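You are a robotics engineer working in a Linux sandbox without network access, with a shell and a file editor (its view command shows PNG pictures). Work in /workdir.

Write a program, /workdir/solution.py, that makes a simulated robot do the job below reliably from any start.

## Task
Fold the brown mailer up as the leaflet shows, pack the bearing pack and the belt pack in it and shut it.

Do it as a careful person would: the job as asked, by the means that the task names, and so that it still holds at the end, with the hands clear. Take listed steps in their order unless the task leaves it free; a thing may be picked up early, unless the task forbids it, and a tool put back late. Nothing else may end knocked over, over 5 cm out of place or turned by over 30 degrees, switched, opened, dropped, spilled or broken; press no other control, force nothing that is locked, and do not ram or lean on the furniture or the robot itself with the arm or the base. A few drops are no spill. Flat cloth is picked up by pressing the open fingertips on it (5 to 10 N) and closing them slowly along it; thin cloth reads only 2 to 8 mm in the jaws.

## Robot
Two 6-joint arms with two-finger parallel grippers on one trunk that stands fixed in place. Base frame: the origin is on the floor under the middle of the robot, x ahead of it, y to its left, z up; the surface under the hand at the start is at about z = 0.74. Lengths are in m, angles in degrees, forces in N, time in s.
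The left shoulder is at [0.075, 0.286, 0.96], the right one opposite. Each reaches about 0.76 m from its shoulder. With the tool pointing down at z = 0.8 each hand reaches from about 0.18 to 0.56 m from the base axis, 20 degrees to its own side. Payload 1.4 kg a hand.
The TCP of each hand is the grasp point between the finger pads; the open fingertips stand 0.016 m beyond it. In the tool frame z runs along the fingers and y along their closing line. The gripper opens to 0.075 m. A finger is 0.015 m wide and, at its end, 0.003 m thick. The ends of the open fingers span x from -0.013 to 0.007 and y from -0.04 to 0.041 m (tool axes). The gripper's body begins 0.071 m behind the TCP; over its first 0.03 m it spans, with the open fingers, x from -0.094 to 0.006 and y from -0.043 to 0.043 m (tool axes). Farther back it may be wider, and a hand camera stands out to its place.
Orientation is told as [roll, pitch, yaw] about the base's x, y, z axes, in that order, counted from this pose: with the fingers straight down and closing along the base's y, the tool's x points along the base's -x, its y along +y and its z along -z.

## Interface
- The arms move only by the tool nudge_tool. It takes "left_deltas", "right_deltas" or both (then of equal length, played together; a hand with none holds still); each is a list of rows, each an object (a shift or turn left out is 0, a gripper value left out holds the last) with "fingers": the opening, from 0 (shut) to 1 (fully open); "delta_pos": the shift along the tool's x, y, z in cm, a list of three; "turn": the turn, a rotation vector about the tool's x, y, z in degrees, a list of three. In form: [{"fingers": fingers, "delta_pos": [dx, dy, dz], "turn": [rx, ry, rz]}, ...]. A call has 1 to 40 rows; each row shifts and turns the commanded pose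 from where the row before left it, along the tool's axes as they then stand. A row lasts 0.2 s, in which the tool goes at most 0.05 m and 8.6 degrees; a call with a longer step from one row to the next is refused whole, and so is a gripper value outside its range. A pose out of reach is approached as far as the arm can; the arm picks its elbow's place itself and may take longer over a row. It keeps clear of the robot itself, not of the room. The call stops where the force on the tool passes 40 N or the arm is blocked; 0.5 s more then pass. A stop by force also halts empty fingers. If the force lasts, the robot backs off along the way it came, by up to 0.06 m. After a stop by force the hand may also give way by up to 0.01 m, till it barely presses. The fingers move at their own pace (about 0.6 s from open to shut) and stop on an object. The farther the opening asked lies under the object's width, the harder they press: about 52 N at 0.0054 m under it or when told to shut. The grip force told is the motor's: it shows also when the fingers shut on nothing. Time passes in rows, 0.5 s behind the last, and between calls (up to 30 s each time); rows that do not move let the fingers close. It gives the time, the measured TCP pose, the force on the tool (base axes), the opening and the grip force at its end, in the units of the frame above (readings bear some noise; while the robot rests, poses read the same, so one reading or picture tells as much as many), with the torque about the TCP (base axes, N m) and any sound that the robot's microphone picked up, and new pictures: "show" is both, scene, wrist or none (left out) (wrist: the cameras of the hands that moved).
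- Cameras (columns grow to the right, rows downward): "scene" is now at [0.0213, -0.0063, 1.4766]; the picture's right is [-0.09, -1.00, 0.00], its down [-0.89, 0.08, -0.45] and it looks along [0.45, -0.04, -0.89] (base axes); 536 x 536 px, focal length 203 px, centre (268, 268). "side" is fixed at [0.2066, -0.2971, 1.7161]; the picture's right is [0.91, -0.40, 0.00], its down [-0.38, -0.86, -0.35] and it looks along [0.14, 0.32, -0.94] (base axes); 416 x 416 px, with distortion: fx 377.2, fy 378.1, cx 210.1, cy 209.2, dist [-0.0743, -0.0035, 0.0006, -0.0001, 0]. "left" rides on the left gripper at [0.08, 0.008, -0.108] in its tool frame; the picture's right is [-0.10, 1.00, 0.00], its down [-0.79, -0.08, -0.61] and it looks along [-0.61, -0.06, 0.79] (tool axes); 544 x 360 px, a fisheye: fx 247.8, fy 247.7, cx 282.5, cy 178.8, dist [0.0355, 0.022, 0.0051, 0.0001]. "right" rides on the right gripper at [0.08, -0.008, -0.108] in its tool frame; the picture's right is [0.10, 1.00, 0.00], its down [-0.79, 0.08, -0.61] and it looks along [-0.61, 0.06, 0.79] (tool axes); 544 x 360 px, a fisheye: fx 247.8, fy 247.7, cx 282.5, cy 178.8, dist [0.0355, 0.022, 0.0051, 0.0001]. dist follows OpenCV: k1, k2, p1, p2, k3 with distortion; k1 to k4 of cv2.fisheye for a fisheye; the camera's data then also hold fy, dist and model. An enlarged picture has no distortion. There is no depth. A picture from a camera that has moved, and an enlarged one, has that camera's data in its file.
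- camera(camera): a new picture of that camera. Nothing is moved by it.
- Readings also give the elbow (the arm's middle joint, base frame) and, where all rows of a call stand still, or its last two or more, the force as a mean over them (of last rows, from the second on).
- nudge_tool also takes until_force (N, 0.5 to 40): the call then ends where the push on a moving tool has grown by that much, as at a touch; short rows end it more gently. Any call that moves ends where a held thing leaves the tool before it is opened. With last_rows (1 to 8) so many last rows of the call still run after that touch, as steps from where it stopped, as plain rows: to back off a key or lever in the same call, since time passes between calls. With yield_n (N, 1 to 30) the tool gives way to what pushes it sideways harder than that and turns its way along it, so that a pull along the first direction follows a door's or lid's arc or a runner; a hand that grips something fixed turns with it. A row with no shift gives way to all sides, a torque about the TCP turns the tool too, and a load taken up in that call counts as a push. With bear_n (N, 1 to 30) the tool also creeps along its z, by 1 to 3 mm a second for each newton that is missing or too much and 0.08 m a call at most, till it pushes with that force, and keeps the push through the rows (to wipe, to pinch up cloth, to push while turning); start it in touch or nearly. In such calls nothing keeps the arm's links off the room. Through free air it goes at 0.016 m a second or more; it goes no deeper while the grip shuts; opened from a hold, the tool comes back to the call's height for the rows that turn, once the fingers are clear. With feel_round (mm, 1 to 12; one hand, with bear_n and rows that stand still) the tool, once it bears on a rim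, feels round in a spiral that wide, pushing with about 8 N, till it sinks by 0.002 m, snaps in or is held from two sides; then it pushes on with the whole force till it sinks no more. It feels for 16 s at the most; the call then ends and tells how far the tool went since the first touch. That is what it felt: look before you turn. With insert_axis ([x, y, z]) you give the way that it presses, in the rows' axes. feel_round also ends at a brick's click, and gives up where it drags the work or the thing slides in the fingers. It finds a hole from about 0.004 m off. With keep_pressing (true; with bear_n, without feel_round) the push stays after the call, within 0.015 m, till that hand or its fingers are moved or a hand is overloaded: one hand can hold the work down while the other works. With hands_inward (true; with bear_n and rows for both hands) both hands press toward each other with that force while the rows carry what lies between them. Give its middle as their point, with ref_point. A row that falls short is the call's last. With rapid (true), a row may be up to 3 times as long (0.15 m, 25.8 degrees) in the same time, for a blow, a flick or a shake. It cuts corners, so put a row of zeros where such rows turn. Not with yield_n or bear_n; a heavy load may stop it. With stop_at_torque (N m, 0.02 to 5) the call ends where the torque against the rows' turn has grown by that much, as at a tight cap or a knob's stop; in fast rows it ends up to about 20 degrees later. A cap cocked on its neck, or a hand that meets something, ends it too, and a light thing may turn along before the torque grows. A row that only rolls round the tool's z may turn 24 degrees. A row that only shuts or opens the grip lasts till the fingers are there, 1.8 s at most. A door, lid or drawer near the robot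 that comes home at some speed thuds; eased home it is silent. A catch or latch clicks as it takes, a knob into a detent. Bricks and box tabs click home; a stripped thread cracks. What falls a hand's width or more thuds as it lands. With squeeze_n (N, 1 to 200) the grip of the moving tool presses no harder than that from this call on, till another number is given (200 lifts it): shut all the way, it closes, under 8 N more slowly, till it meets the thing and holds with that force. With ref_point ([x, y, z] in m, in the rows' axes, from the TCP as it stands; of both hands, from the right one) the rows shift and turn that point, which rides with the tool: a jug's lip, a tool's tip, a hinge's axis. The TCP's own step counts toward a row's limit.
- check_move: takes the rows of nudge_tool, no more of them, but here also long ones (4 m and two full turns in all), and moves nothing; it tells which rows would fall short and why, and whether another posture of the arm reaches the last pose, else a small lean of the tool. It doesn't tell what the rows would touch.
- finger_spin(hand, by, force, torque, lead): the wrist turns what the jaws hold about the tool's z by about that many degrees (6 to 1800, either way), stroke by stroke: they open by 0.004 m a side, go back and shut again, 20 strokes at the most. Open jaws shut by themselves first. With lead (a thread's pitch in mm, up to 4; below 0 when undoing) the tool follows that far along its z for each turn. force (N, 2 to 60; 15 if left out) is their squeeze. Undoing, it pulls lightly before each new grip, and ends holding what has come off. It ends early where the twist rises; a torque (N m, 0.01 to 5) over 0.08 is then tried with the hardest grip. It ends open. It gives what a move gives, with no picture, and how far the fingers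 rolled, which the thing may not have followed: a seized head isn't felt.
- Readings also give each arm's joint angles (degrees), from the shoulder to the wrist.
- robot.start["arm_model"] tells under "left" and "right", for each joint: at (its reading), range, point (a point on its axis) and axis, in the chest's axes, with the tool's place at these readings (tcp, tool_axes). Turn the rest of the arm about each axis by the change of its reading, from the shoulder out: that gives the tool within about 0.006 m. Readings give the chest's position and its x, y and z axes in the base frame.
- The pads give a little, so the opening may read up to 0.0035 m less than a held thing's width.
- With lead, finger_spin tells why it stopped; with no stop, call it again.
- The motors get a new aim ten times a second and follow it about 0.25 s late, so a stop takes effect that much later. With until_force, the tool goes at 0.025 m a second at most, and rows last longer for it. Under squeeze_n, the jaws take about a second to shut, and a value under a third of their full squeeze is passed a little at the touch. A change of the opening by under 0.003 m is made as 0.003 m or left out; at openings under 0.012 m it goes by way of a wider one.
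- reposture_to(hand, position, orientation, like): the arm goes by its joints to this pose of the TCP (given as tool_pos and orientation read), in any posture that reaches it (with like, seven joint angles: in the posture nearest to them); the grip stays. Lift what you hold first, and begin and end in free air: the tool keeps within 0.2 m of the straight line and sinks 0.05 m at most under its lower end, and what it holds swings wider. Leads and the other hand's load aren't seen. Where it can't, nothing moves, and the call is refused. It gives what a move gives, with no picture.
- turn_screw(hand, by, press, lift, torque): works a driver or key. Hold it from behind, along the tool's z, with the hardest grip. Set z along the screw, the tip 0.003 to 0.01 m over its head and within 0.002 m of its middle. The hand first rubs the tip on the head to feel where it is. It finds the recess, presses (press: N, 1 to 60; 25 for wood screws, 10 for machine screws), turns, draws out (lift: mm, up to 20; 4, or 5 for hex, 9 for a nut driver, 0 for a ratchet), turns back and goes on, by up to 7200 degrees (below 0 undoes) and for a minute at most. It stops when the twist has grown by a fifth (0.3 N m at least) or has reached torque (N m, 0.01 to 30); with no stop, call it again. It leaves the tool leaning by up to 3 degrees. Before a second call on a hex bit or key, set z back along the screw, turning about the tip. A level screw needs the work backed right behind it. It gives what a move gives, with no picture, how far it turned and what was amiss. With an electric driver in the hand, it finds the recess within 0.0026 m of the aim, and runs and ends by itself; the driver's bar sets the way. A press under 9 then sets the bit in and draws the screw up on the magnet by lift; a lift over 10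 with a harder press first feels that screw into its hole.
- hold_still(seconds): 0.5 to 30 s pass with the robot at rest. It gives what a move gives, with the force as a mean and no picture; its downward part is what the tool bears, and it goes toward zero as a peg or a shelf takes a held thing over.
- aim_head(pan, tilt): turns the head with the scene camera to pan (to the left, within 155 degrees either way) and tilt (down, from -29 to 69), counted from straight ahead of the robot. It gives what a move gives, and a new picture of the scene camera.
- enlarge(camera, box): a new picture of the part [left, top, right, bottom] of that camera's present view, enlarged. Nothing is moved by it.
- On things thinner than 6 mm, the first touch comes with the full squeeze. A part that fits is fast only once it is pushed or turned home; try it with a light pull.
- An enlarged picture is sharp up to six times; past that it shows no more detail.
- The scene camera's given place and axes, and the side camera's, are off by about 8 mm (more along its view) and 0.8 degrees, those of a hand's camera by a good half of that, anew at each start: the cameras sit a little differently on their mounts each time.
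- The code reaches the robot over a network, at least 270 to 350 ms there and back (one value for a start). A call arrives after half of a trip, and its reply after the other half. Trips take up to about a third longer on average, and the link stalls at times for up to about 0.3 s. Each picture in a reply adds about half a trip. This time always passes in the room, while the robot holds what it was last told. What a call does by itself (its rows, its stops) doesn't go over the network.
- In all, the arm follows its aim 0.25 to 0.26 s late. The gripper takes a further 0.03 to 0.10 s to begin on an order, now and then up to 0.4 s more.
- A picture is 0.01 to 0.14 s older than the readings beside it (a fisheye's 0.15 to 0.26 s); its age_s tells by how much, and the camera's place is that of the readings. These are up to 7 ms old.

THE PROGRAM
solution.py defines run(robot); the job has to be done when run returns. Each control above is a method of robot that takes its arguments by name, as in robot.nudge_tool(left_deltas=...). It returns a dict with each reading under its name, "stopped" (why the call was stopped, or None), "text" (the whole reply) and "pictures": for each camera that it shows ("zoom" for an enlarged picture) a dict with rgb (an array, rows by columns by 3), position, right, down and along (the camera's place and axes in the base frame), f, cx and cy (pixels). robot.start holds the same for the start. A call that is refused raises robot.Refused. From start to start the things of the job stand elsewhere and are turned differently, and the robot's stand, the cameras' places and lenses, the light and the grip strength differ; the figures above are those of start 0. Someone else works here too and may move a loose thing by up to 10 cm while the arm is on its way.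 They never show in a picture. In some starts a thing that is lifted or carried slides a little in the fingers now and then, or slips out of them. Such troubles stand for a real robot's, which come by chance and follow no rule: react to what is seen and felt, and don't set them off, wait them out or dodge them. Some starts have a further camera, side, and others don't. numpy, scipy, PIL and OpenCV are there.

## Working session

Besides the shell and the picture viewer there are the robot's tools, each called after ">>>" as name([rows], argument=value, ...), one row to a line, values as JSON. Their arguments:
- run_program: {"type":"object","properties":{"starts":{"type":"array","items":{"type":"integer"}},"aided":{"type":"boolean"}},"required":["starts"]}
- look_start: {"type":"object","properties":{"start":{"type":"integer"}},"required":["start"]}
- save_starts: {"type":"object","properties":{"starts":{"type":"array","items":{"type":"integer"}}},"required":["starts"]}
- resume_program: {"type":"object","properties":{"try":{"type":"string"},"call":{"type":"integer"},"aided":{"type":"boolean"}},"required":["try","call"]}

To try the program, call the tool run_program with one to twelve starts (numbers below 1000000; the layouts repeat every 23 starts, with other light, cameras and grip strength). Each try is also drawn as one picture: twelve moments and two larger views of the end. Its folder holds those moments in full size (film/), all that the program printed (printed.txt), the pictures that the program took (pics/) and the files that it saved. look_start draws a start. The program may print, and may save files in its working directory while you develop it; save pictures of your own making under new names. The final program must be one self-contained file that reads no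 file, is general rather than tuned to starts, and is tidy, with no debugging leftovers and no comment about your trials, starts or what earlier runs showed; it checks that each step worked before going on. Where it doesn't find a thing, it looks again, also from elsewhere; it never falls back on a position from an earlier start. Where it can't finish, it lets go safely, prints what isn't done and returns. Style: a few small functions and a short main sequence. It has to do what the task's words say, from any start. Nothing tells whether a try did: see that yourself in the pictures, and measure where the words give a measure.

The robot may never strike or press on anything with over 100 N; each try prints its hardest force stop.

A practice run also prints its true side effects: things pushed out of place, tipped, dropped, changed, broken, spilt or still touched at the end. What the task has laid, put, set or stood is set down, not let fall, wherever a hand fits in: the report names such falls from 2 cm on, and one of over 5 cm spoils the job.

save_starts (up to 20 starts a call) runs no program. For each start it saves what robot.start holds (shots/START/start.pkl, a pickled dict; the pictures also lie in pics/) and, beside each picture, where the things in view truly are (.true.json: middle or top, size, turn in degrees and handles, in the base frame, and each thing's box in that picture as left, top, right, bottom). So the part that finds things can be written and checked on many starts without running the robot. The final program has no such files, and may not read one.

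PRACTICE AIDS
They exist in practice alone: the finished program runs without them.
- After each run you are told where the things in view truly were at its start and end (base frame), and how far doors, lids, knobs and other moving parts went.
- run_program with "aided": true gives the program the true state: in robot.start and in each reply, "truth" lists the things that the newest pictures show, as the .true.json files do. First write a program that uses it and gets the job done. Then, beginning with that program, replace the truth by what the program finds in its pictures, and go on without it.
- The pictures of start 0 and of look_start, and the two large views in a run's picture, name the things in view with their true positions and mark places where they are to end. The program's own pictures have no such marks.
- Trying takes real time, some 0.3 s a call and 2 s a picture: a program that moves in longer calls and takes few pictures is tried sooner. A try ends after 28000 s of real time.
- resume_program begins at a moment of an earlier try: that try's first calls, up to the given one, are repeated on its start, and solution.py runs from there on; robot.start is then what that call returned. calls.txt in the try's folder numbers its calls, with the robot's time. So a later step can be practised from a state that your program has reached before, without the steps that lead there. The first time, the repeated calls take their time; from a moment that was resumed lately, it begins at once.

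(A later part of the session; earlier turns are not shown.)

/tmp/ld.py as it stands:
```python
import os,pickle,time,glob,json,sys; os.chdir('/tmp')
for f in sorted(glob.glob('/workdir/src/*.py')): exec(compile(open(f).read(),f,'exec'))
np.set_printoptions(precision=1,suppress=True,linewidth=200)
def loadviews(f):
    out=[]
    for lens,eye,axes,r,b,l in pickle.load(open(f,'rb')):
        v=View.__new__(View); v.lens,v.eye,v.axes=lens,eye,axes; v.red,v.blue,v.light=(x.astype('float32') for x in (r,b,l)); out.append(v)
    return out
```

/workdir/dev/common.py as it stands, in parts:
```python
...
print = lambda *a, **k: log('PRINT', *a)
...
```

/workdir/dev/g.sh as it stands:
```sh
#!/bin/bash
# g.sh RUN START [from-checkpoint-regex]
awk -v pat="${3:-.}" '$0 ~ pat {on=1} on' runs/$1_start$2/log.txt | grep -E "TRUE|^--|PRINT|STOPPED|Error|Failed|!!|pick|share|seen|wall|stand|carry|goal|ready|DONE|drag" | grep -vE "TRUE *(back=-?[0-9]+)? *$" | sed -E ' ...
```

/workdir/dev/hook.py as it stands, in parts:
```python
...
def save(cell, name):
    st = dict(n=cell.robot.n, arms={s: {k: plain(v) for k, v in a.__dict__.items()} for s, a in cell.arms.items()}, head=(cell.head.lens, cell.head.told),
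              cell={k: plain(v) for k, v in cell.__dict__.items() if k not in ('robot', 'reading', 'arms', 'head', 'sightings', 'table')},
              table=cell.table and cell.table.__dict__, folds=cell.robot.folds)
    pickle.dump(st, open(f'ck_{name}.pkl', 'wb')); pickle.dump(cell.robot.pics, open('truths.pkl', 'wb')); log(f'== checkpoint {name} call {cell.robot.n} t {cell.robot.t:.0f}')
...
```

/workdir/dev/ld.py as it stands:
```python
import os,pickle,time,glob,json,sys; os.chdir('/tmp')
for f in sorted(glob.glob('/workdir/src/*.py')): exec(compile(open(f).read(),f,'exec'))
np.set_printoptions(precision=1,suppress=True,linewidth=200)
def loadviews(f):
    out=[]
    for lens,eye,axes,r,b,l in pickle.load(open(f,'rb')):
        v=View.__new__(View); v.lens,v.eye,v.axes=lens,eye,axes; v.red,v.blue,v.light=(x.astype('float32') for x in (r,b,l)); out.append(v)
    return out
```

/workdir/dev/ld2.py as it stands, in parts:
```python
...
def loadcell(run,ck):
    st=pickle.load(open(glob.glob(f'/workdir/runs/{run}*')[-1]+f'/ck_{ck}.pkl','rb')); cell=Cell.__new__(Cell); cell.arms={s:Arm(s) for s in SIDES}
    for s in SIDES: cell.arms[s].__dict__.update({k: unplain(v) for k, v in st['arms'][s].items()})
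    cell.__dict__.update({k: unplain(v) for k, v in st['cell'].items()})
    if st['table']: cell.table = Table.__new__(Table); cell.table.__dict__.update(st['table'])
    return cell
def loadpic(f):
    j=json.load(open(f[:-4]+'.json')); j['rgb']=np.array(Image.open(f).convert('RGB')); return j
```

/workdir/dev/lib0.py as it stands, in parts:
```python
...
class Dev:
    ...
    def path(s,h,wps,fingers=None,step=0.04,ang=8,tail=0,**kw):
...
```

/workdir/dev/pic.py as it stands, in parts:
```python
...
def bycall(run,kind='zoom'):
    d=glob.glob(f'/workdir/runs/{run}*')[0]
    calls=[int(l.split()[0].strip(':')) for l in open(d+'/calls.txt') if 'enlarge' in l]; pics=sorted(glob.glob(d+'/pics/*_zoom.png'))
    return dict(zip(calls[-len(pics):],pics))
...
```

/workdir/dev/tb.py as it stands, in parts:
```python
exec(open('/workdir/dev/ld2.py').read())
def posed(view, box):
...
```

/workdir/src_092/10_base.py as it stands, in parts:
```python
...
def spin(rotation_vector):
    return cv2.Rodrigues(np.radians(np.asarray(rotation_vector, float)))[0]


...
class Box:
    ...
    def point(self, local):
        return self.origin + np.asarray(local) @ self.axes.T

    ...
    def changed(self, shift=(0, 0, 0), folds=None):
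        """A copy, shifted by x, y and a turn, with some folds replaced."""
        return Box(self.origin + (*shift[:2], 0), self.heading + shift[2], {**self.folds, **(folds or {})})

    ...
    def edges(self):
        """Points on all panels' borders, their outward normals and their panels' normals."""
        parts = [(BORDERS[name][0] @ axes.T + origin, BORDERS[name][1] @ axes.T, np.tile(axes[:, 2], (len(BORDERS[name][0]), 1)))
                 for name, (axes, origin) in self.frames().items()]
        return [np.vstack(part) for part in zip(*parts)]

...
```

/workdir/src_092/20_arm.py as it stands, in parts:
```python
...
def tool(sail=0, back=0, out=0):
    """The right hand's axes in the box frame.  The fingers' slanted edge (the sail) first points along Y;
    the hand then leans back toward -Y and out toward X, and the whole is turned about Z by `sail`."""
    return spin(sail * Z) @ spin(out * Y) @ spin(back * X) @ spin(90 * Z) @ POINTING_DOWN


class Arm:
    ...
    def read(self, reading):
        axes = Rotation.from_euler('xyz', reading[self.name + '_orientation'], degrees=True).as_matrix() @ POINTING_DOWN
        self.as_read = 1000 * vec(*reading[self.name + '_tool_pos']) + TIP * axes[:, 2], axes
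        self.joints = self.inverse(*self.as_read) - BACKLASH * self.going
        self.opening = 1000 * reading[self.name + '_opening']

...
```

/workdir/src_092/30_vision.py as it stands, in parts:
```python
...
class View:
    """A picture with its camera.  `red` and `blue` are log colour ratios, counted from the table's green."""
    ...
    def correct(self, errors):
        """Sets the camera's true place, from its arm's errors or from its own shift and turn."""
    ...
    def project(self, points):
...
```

```bash
cd /workdir; W=200 dev/g.sh 092 46 "lift the front" | head -42; python3 dev/pic.py 092_start46 134-154 3 420; sed -n 20,60p dev/hook.py | cut -c1-220
```

```text
-- lift the front wall lift_front_wall 1 7
 [92] TRUE [0.344, 0.037, 0.757] 38.0 tilt 16 back=16
 [94] TRUE [0.345, 0.037, 0.758] 38.0 tilt 17 back=17
 [96] TRUE [0.343, 0.035, 0.741] 39.0 tilt 0 back=18 front=22 lid=11
 [98] TRUE back=18 front=36
 [102] TRUE back=18 front=17
 [106] TRUE [0.343, 0.035, 0.742] 39.0 tilt 0 back=18
 seen [345.9 32.7 743.5] 39.1 lid=12 front=16
PRINT lift the front wall: the result is not as it should be
-- lift the front wall lift_front_wall 1 8
 [111] TRUE [0.346, 0.037, 0.757] 40.0 tilt 17 back=16
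 [115] TRUE [0.345, 0.036, 0.741] 40.0 tilt 0 back=17 front=32
 [117] TRUE back=17 front=58
 [119] TRUE back=17 front=43
 [121] TRUE back=17 front=31
 [125] TRUE [0.345, 0.035, 0.742] 40.0 tilt 0 back=17
 seen [348.1 33.1 743.5] 39.9 front=29
-- fold the front wall up fold_front_wall 1 8
 [135] TRUE [0.346, 0.035, 0.742] 40.0 tilt 0 back=18 front=81 frontEL=-30 frontER=-30
 seen [347.8 32.5 743.5] 40.0 front=81
 goal [399.5 71. 743.5] 0 12
 carry
 [142] TRUE [0.396, 0.073, 0.742] 0.0 tilt 0 
 seen [397.9 70.7 743.5] -0.0 lid=-2 back=27
-- fold the back wall up fold_back_wall -1 10
 [148] TRUE [0.391, 0.074, 0.742] 2.0 tilt 1 front=72 lid=136 tuck=-69 frontEL=-17 innerR=1 outerL=1 outerR=-2 wingL=-3 wingR=-3
 [150] TRUE [0.39, 0.075, 0.742] 2.0 tilt 0 backER=-1 frontER=-26 wingL=1 wingR=-1
 [154] TRUE front=75 tuck=-36 frontEL=-23
 seen [392.7 72.8 743.5] 1.4 lid=52 back=54 front=75
PRINT fold the back wall up: the result is not as it should be
-- fold the back wall up fold_back_wall -1 13
 [160] TRUE front=73 lid=135 tuck=-72 frontEL=-20 outerR=-1 wingL=-1 wingR=-2
 [162] TRUE [0.39, 0.076, 0.742] 2.0 tilt 0 backER=0 frontEL=-22 frontER=-25 wingL=1 wingR=-1
 [166] TRUE front=75 tuck=-40
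 seen [392.3 73.2 743.5] 1.4 lid=65 back=43
PRINT fold the back wall up: the result is not as it should be
-- fold the back wall up fold_back_wall -1 13
 [172] TRUE [0.389, 0.076, 0.742] 2.0 tilt 0 front=73 tuck=-73 frontEL=-21 wingL=-1
 [174] TRUE frontEL=-22 frontER=-24 wingL=1
 [178] TRUE front=75 tuck=-40
 seen [391.3 73.8 743.5] 1.7 lid=65 back=44
PRINT fold the back wall up: the result is not as it should be
['46:135', '46:142', '46:148', '46:150', '46:154']
                now = {}
                for e in (t['things'] if isinstance(t, dict) else t):
                    n = e['name'].replace('brown mailer ', ''); s.things[n] = e
                    if n in SHORT: now[SHORT[n]] = e['now']
                was = dict(s.shown); s.shown.update({k: v for k, v in now.items() if abs(v - was.get(k, 0)) > 0.9}); s.folds.update(now); m = s.things.get('brown mailer')
                if m: log(f'  [{s.n}] TRUE', *(pose if (pose := (m['centre'], m['yaw'] + 90, 'tilt', m['tilt'])) != s.__dict__.get('pose') and not setattr(s, 'pose', pose) else ()), ' '.join(f'{nm(k)}={v:.0f}' for k, v i
                s.pics.append((s.n, dict(s.folds), now, copy.deepcopy({k: v for k, v in s.things.items() if k not in SHORT})))
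            return r
        return call
_play = Cell.play
def play(self, steps, **kw):
    _play(self, steps, **kw)
    if VERBOSE:
        for side in steps:
            if self.arms[side].aim.tip[2] > 925 and self.arms[side].aim.tip[0] < 230: continue
            a = self.arms[side]; b = self.box or Box((0, 0, 740), 90); t = a.pose()[0]
            log(f'{self.robot.n} {self.robot.t:.0f}s {a.name[0]} aim', b.local(a.aim.tip).round(0), 'err', (t - a.aim.tip) @ b.axes, 'F', (vec(*self.reading[a.name + '_force']) @ b.axes).round(0), f'o {a.opening:.1f}', f
Cell.play = play
VERBOSE = True; CAP = 1350
def cheat(cell): cell.box = cell.box.changed(folds={k: v for k, v in cell.robot.folds.items() if abs(v) > 2.5})
def plain(o):
    if isinstance(o, Way): return ('Way', tuple(o))
    if isinstance(o, Box): return ('Box', o.origin, o.heading, o.folds)
    if isinstance(o, dict): return ('dict', {k: plain(v) for k, v in o.items()})
    return ('raw', o)
def unplain(o): return Way(*o[1]) if o[0] == 'Way' else Box(*o[1:]) if o[0] == 'Box' else {k: unplain(v) for k, v in o[1].items()} if o[0] == 'dict' else o[1]
def save(cell, name):
    st = dict(n=cell.robot.n, arms={s: {k: plain(v) for k, v in a.__dict__.items()} for s, a in cell.arms.items()}, head=(cell.head.lens, cell.head.told),
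              cell={k: plain(v) for k, v in cell.__dict__.items() if k not in ('robot', 'reading', 'arms', 'head', 'sightings', 'table')},
              table=cell.table and cell.table.__dict__, folds=cell.robot.folds)
    pickle.dump(st, open(f'ck_{name}.pkl', 'wb')); pickle.dump(cell.robot.pics, open('truths.pkl', 'wb')); log(f'== checkpoint {name} call {cell.robot.n} t {cell.robot.t:.0f}')
def begin(robot):
    if STATE is None or robot.start.get('t', 9) < 1: return Cell(Spy(robot))
    import zlib
    st = pickle.loads(zlib.decompress(base64.b64decode(STATE))); cell = Cell.__new__(Cell); cell.robot = Spy(robot, st['n']); cell.robot.folds = st['folds']; cell.reading = robot.start; cell.sightings = []; cell.sounds =
    cell.arms = {s: Arm(s) for s in SIDES}
    for s in SIDES: cell.arms[s].__dict__.update({k: unplain(v) for k, v in st['arms'][s].items()})
    cell.__dict__.update({k: unplain(v) for k, v in st['cell'].items()})
    cell.box.folds = {k: v for k, v in cell.box.folds.items() if abs(v) > 2.5 or k == 'lid'}; cell.box.heading = wrap(cell.box.heading)
    cell.head = View.__new__(View); cell.head.lens, cell.head.told = st['head']; cell.head.arm = None
    cell.table = None
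```

View /tmp/a.png

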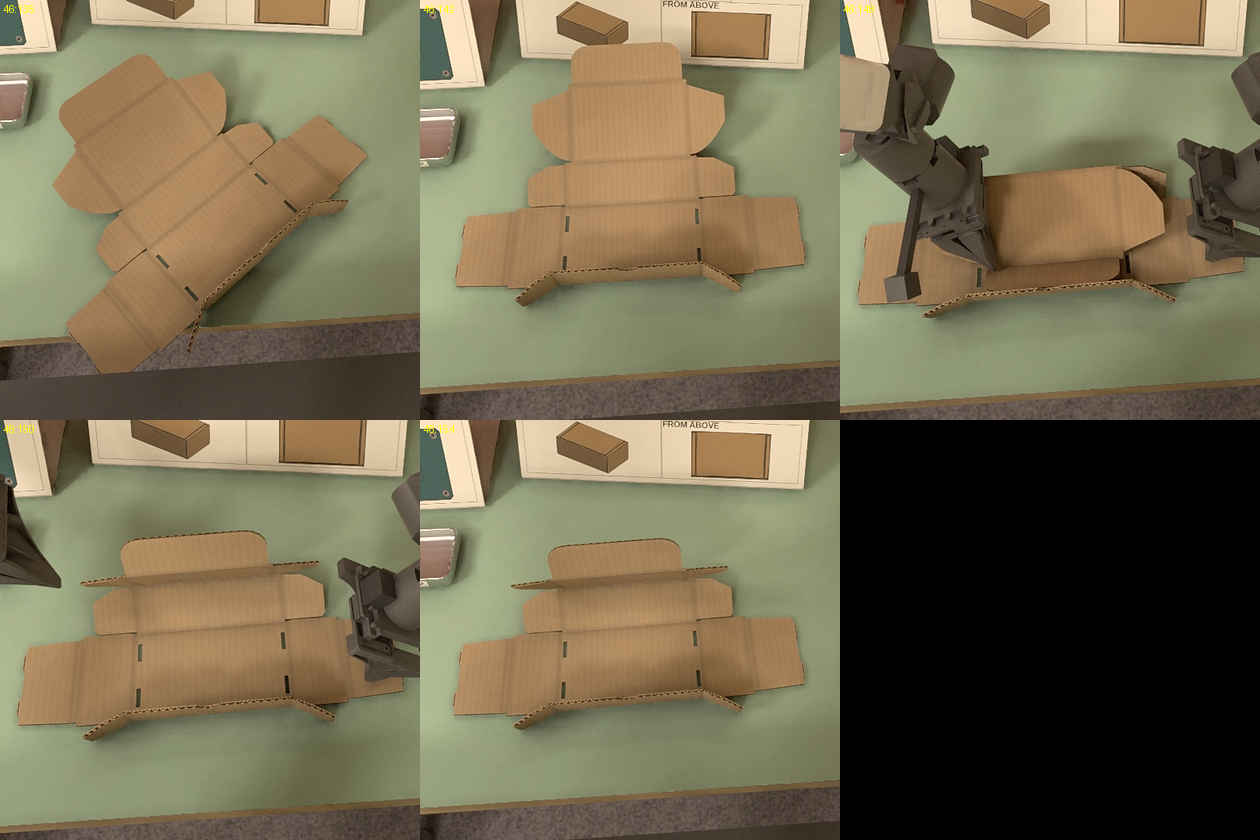

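```bash
cd /workdir; for f in $(grep -l "fold_back_wall\|back wall up" runs/*/log.txt); do n=$(awk '/-- fold the back wall/{on=1;next} /^--/{on=0} on && /TRUE.*(back|lid)=/' $f | wc -l); [ $n -ge 5 ] && echo $f $n; done | tail; grep -l "behind_lid" runs/*/solution.py | head -8
```

```text
runs/046_start0/solution.py
runs/047_start0/solution.py
runs/048_start0/solution.py
runs/049_start0/solution.py
runs/050_start0/solution.py
runs/051_start0/solution.py
runs/052_start0/solution.py
runs/053_start0/solution.py
```

```bash
cd /workdir; ls runs/046_start0 runs/047_start0; for r in 046 047 048; do echo == $r; grep -E "TRUE.*(back|lid)=|aim" runs/${r}_start0/log.txt 2>/dev/null | head -28 | cut -c1-150; done
```

```text
runs/046_start0:
calls.txt
ck_j5.pkl
ck_j6.pkl
ck_j7.pkl
ck_pre5.pkl
ck_pre6.pkl
ck_pre7.pkl
film
film.png
log.txt
pics
printed.txt
solution.py
truths.pkl

runs/047_start0:
calls.txt
ck_sideL.pkl
ck_sideR.pkl
film
film.png
log.txt
pics
printed.txt
solution.py
truths.pkl
== 046
139 350s r aim [ 80. -63. 102.] err [1.5 0.2 3.1] F [ 0. -8. -0.] o 48.0 
140 353s r aim [ 50. -55.  32.] err [ 2.4 -2.1  1.9] F [ 1. -6.  2.] o 2.4 g 51
141 354s r aim [ 50. -55.  32.] err [ 2.3 -2.1  1.9] F [ 1. -5.  1.] o 2.4 g 52
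142 358s r aim [ 20. -69.  32.] err [4.9 4.6 1.6] F [ 1.  7. -1.] o 2.4 g 52
143 360s r aim [ 80. -63. 102.] err [-0.1  0.1  2.7] F [-1. -1. -4.] o 36.4 
144 364s r aim [ 328. -192.  190.] err [ 2.  -0.3 -0.7] F [-1.  4.  1.] o 36.4 
146 369s l aim [-80. -63. 102.] err [-1.1  1.1  0.7] F [-2. -5.  1.] o 48.0 
147 372s l aim [-50. -55.  32.] err [-1.6 -1.2 -0.3] F [-2. -5.  2.] o 2.4 g 52
148 374s l aim [-50. -55.  32.] err [-2.6 -3.2 -2.2] F [-0.  2. 15.] o 2.4 g 52
  [149] TRUE [0.424, 0.033, 0.742] 0.0 tilt 0 frontEL=-23 front=86 backEL=-5 back=73 lid=15 frontER=-23
150 378s r aim [185.  83.  43.] err [ 2.2 -4.1 -5.1] F [ 0. -9.  1.] o 0.0 
151 385s r aim [83. 22. 31.] err [ 8.8  2.3 -1.3] F [ 3. -5.  5.] o 0.0 
  [152] TRUE [0.424, 0.033, 0.742] 0.0 tilt 0 backER=86 frontEL=-23 front=86 frontER=-23 back=74 backEL=-5
153 390s r aim [192.  40.  52.] err [1.9 1.7 0.4] F [-1. -1. -5.] o 0.0 
  [154] TRUE [0.424, 0.033, 0.742] 0.0 tilt 0 frontEL=-23 front=86 backER=45 backEL=-5 back=74
155 395s r aim [194.  46.  50.] err [ 5.3 -0.3 -1.1] F [-0.  6. -4.] o 0.0 
156 400s r aim [54. 39. 27.] err [ 8.8 -2.6 -5.6] F [ 5. -6.  3.] o 0.0 
  [157] TRUE [0.424, 0.033, 0.742] 1.0 tilt 0 backER=143 frontEL=-23 front=86 back=70 frontER=-23 lid=15
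158 404s r aim [177.  26.  55.] err [ 1.3 -3.6 -1.7] F [-2.  6. -4.] o 0.0 
  [159] TRUE [0.424, 0.033, 0.742] 1.0 tilt 0 frontEL=-23 front=86 backER=77 frontER=-23 backEL=-5 back=70
160 407s r aim [180. -84.  46.] err [ 1.8 -3.7 -1.7] F [-0.  5. -4.] o 0.0 
161 412s r aim [ 54. -36.  25.] err [9.8 9.8 0. ] F [-3.  6. -2.] o 0.0 
  [162] TRUE [0.425, 0.033, 0.742] 1.0 tilt 0 frontER=142 frontEL=-23 front=86 backER=77 back=70 backEL=-5
163 416s r aim [177. -23.  51.] err [-0.7 -1.7 -1. ] F [-2.  6. -4.] o 0.0 
  [164] TRUE [0.425, 0.033, 0.742] 1.0 tilt 0 frontEL=-23 front=86 frontER=77 backER=77 backEL=-5 back=70
165 421s r aim [ 327. -201.  190.] err [-0.5 -2.  -0. ] F [-1.  0. -4.] o 0.0 
166 424s l aim [-80. -63. 102.] err [ 2.1 -0.9 -0.4] F [ 1. -1. -4.] o 36.4 
167 428s l aim [-273. -200.  190.] err [ 0.5 -3.5 -0.3] F [2. 4. 1.] o 36.4 
== 047
225 557s l aim [-50. -63.  94.] err [ 1.4  1.5 -2.1] F [-2. -6.  0.] o 48.0 
226 560s l aim [-38. -55.  34.] err [-1.1 -3.4 -1.9] F [-2. -5.  1.] o 2.4 g 49
227 562s l aim [-38. -55.  34.] err [-3.3 -5.4 -4.4] F [-3. -5. 15.] o 2.4 g 49
228 566s r aim [195. 131. 154.] err [-0.8 -0.2  2.5] F [ -1. -11.  -1.] o 0.0 
229 573s r aim [195. 117. 161.] err [3.4 4.2 1.3] F [ -1. -11.  -1.] o 0.0 
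  [230] TRUE [0.427, 0.035, 0.742] 0.0 tilt 0 back=80 front=86 lid=16 backEL=79 backER=77 frontEL=78 frontER=77
231 576s r aim [245. -20. 110.] err [-3.  -3.3 -1.2] F [ 1.  6. -2.] o 0.0 
  [232] TRUE [0.427, 0.035, 0.742] 0.0 tilt 0 back=80 rimR=44
233 582s r aim [ 91. -10. 102.] err [-14.2  -3.1   8. ] F [ 4. -6. -0.] o 0.0 
  [234] TRUE [0.427, 0.035, 0.742] 0.0 tilt 0 back=79 outerR=6
235 586s r aim [ 72. -10.  46.] err [ 13.3 -16.3 -13. ] F [-0. -0.  3.] o 59.2 
  [236] TRUE [0.428, 0.035, 0.742] 0.0 tilt 0 back=79
237 588s r aim [ 73. -10.  28.] err [-0.1 -3.5  1.5] F [ 6. -6.  1.] o 39.2 
  [238] TRUE [0.428, 0.035, 0.742] 0.0 tilt 0 back=79 frontER=81
239 591s r aim [ 85. -10.  30.] err [-0.2  2.3  2.1] F [-4.  3.  0.] o 2.0 g 52
  [240] TRUE [0.428, 0.035, 0.742] 1.0 tilt 0 back=79 frontER=90
241 593s r aim [ 85. -10.  30.] err [-0.7  1.9  1.7] F [-5.  4. -0.] o 40.0 
  [242] TRUE [0.428, 0.035, 0.742] 1.0 tilt 0 back=79 frontER=78
243 596s r aim [ 85. -50.  87.] err [-1.   0.4 -1.4] F [-3.  5. -1.] o 40.0 
245 602s l aim [-51. -60.  94.] err [0.1 4.8 1.2] F [ 2. -1. -5.] o 36.4 
249 611s r aim [ 50. -63.  94.] err [ 2.6 -4.1 -0.2] F [ 4. -6.  0.] o 48.0 
250 613s r aim [ 38. -55.  34.] err [ 6.2 -2.6 -2.6] F [ 4. -5.  2.] o 2.4 g 52
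251 615s r aim [ 38. -55.  34.] err [ 8.9 -4.5 -6.1] F [ 3. -1. 14.] o 2.4 g 52
  [252] TRUE [0.425, 0.036, 0.742] 0.0 tilt 0 back=77 front=86
253 619s l aim [-245.  -20.   40.] err [ 2.  -4.3 -3.5] F [-0.  1.  3.] o 0.0 
254 621s r aim [ 39. -48.  66.] err [ 3.9  0.7 -2.4] F [-1. -1. -4.] o 2.4 g 52
  [255] TRUE [0.43, 0.039, 0.758] 0.0 tilt 19 back=74 front=66
256 624s l aim [-186.  -10.   24.] err [-2.   2.1 -3.8] F [-2. -2. -3.] o 0.0 
== 048
283 681s r aim [ 50. -63.  94.] err [ 2.8 -6.4 -2.2] F [ 4. -6.  0.] o 48.0 
284 684s r aim [ 38. -55.  34.] err [ 4.6 -5.9 -2.9] F [ 5. -6.  3.] o 2.4 g 52
285 685s r aim [ 38. -55.  34.] err [ 7.6 -6.8 -6.2] F [-0.  2. 14.] o 2.4 g 52
```

```bash
cd /workdir; awk '/pick belt pack 1 33/{on=1} on' runs/092_start56/log.txt | head -24 | cut -c1-170; grep -B8 "pick belt pack 1 33" runs/092_start56/log.txt | cut -c1-170;  sed -n '/^def fit_mailer/,/^def /p' src/30_vision.py; sed -n '/^def search_mailer/,/^def /p' src/30_vision.py
```

```text
  pick belt pack 1 33 [ 554.9 -325.7]
290 806s r aim [393. 154.  70.] err [-2.  -3.6 -6.4] F [  2. -10.   1.] o 75.0 
  [291] TRUE 
PRINT belt pack: the right hand cannot reach its work
292 809s r aim [318. 132. 182.] err [ 0.3 -0.9 -0.6] F [  4. -13.  -3.] o 75.0 
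  [295] TRUE 
  seen [390.   62.8 742.3] 1.6 
  [296] TRUE 
  belt pack share 0.00
  [297] TRUE 
  wall
PRINT belt pack: the right hand cannot reach its work
  [301] TRUE 
  seen [390.   62.8 742.3] 1.6 
  [302] TRUE 
  belt pack share 0.00
  [303] TRUE 
  wall
PRINT belt pack: the right hand cannot reach its work
  [307] TRUE 
  seen [390.   62.8 742.3] 1.6 
  [308] TRUE 
  belt pack share 0.00
  [309] TRUE 
284 795s r aim [ 52. -54.  94.] err [ 1.5 -2.9 -2.5] F [-1. -2. -2.] o 36.4 
  [286] TRUE [0.396, 0.064, 0.741] 1.0 tilt 0 innerL=98 outerL=90 rimL=81
  seen [390.   62.8 742.3] 1.6 outerL=90 rimL=81 innerL=99
== checkpoint j11 call 286 t 799
  [287] TRUE 
  belt pack share 0.00
  [288] TRUE 
-- belt pack reach_berths 1 20
  pick belt pack 1 33 [ 554.9 -325.7]
def fit_mailer(view, box, worked, alone):
    """Fits the mailer's place and its folds to a picture; the creases just worked on may have any angle,
    and the others may have given a little, unless the first are to be fitted alone.  Returns None where the picture belies the fit."""
    def moved(change):
        return box.changed(change[:3], {name: box.folds.get(name, 0) + turn for name, turn in zip(creases, change[3:])})

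    def merit(guess):
        return likeness.score(guess) - sum(abs(guess.folds[name] - expected.get(name, 0)) * (1.5 if name in worked else 5) for name in creases)

    likeness, expected = Likeness(view), box.folds
    creases = [name for name in PANELS if (name in worked or name in expected and not alone) and not box.is_settled(name)]
    doubts = [15] * 3 + [1.5 if name == 'front' or 'ear' in name[0] else 15 for name in creases]
    for side in (side for side in SIDES if ('inner', side) in creases and ('inner', side) in worked):
        box = max((box.changed(folds={('outer', side): outer, ('rim', side): 0.42 * curl, ('inner', side): 0.58 * curl})
                   for outer in range(20, 91, 10) for curl in (0, 60, 90, 120, 179)), key=merit)
    for reaches, stride in (((25, 12), 5), ((8, 4), 3), ((3,), 1.5)):
        for reach in reaches:
            match = match_outline(view, box, reach, lambda red, blue, light: red < 0.25)
            box = moved(least_squares(lambda change: np.r_[misfit(view, edge_points(moved(change), match), match), change / doubts],
                                      np.zeros(len(doubts)), loss='cauchy', f_scale=max(0.7, reach / 5), max_nfev=6).x)
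        for name in creases:
            angles = [box.folds[name] + stride * step for step in range(-3, 4)]
            if stride > 4:
                angles += list(range(-50 if 'ear' in name[0] else -10, 125, 5) if name in worked else expected[name] + np.arange(-30, 21, 5))
            box = max((box.changed(folds={name: angle}) for angle in angles), key=merit)
    return box if likeness.flaw(box) < 0.03 and likeness.card[likeness.cover(box) > 0].mean() > 0.35 else None


ARM_DOUBT = vec([1, 1.5, 1.5], [2.5, 2.5, 2.5], [5, 5, 5], [1, 1, 1], [4, 4, 4], [0.5, 0.5, 0.5])
HEAD_DOUBT = vec([10, 10, 15], [0.9, 0.9, 0.9])


def adjust(sightings, arms, head_errors, table):
def search_mailer(view, box, turn=180):
    """The place and heading at which the mailer, folded like `box`, fits the picture best, and the share of it that does."""
    height, middle = box.origin[2] + CARD, box.point(MIDDLE)
    colours = from_above(view, height)
    evidence = is_card(*colours).astype('float32') - is_table(*colours)
    half, best = 100, (0, box)
    for heading in box.heading + np.arange(-turn, turn, 4):
        turned = Box(middle - spin((heading - 90) * Z) @ MIDDLE, heading, box.folds)
        shape = np.zeros((2 * half + 1, 2 * half + 1), 'float32')
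        for name, (axes, origin) in turned.frames().items():
            rays = origin + PANELS[name].outline @ axes[:, :2].T - view.eye
            corners = (view.eye + rays * (height - view.eye[2]) / rays[:, 2:] - middle) / CELL + half
            cv2.fillPoly(shape, [np.round(corners[:, 1::-1]).astype('int32')], 1)
        scores = cv2.filter2D(evidence, -1, 2 * shape - cv2.dilate(shape, np.ones((11, 11))), borderType=cv2.BORDER_CONSTANT)
        spot = np.unravel_index(scores.argmax(), scores.shape)
        if scores[spot] / shape.sum() > best[0]:
            best = scores[spot] / shape.sum(), turned.changed((*GRID[spot] - middle[:2], 0))
    return best


Pack = namedtuple('Pack', 'length width berth is_its_colour')
PACK_HEIGHT = 17
PACKS = {'belt pack': Pack(70, 48, 27, lambda red, blue, light: (blue > 0.4) & (red < 0.05)),
         'bearing pack': Pack(64, 38, -30, lambda red, blue, light: (red > 0.64) & (blue < -0.3))}


def pack_outlines(view, pack, level):
```

```bash
cd /workdir; cat dev/ld2.py | head -20; cat > /tmp/t.py <<'E'
exec(open('/workdir/dev/ld2.py').read())
sys.path.insert(0,'/workdir/dev'); import pic
cell=loadcell('092_start64','pre6_146'); f=pic.bycall('092_start64')[133]
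v=View(loadpic(f)).correct(cell.head_errors); b=cell.box
ax=b.axes@spin(-9*X)@tool(90,48); tip=b.point((172.8,55.1,109))
im=np.array(Image.open(f).convert('RGB')); s=3; im=cv2.resize(im,None,fx=s,fy=s)
for k in (-1,1):
    for p in ((2,29,0),(-6,29,0),(-28,29,-27),(-45,29,-45),(6,29,-45)):
        u=v.project(tip+ax@(np.array(p)*(1,k,1))); cv2.circle(im,(int(u[0]*s+1),int(u[1]*s+1)),3,(255,0,0),-1)
for p in b.changed(folds={'back':87,'lid':2,'front':91}).edges()[0]:
    u=v.project(p); cv2.circle(im,(int(u[0]*s+1),int(u[1]*s+1)),1,(0,0,255),-1)
h,w=im.shape[:2]; Image.fromarray((np.clip(im[:h*2//3,w//3:]/255*1.3,0,1)**.7*255).astype('uint8')).save('/tmp/a.png'); print(im.shape)
print(cell.arms[1].errors.round(1), cell.head_errors.round(1))
E
python3 /tmp/t.py
```

```text
exec(open('/tmp/ld.py').read())
from PIL import Image
def unplain(o): return Way(*o[1]) if o[0] == 'Way' else Box(*o[1:]) if o[0] == 'Box' else {k: unplain(v) for k, v in o[1].items()} if o[0] == 'dict' else o[1]
def loadcell(run,ck):
    st=pickle.load(open(glob.glob(f'/workdir/runs/{run}*')[-1]+f'/ck_{ck}.pkl','rb')); cell=Cell.__new__(Cell); cell.arms={s:Arm(s) for s in SIDES}
    for s in SIDES: cell.arms[s].__dict__.update({k: unplain(v) for k, v in st['arms'][s].items()})
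    cell.__dict__.update({k: unplain(v) for k, v in st['cell'].items()})
    if st['table']: cell.table = Table.__new__(Table); cell.table.__dict__.update(st['table'])
    return cell
def loadpic(f):
    j=json.load(open(f[:-4]+'.json')); j['rgb']=np.array(Image.open(f).convert('RGB')); return j
(1608, 1608, 3)
[[-0.   0.4 -0.3]
 [-1.1 -2.8 -0.9]
 [-3.5  0.9 -2.2]
 [ 0.1 -1.1 -0. ]
 [-0.5  1.2  5.9]
 [ 0.3 -0.1 -0.1]] [[-2.6 -0.8 -3.8]
 [ 0.3 -0.9  0.9]]
```

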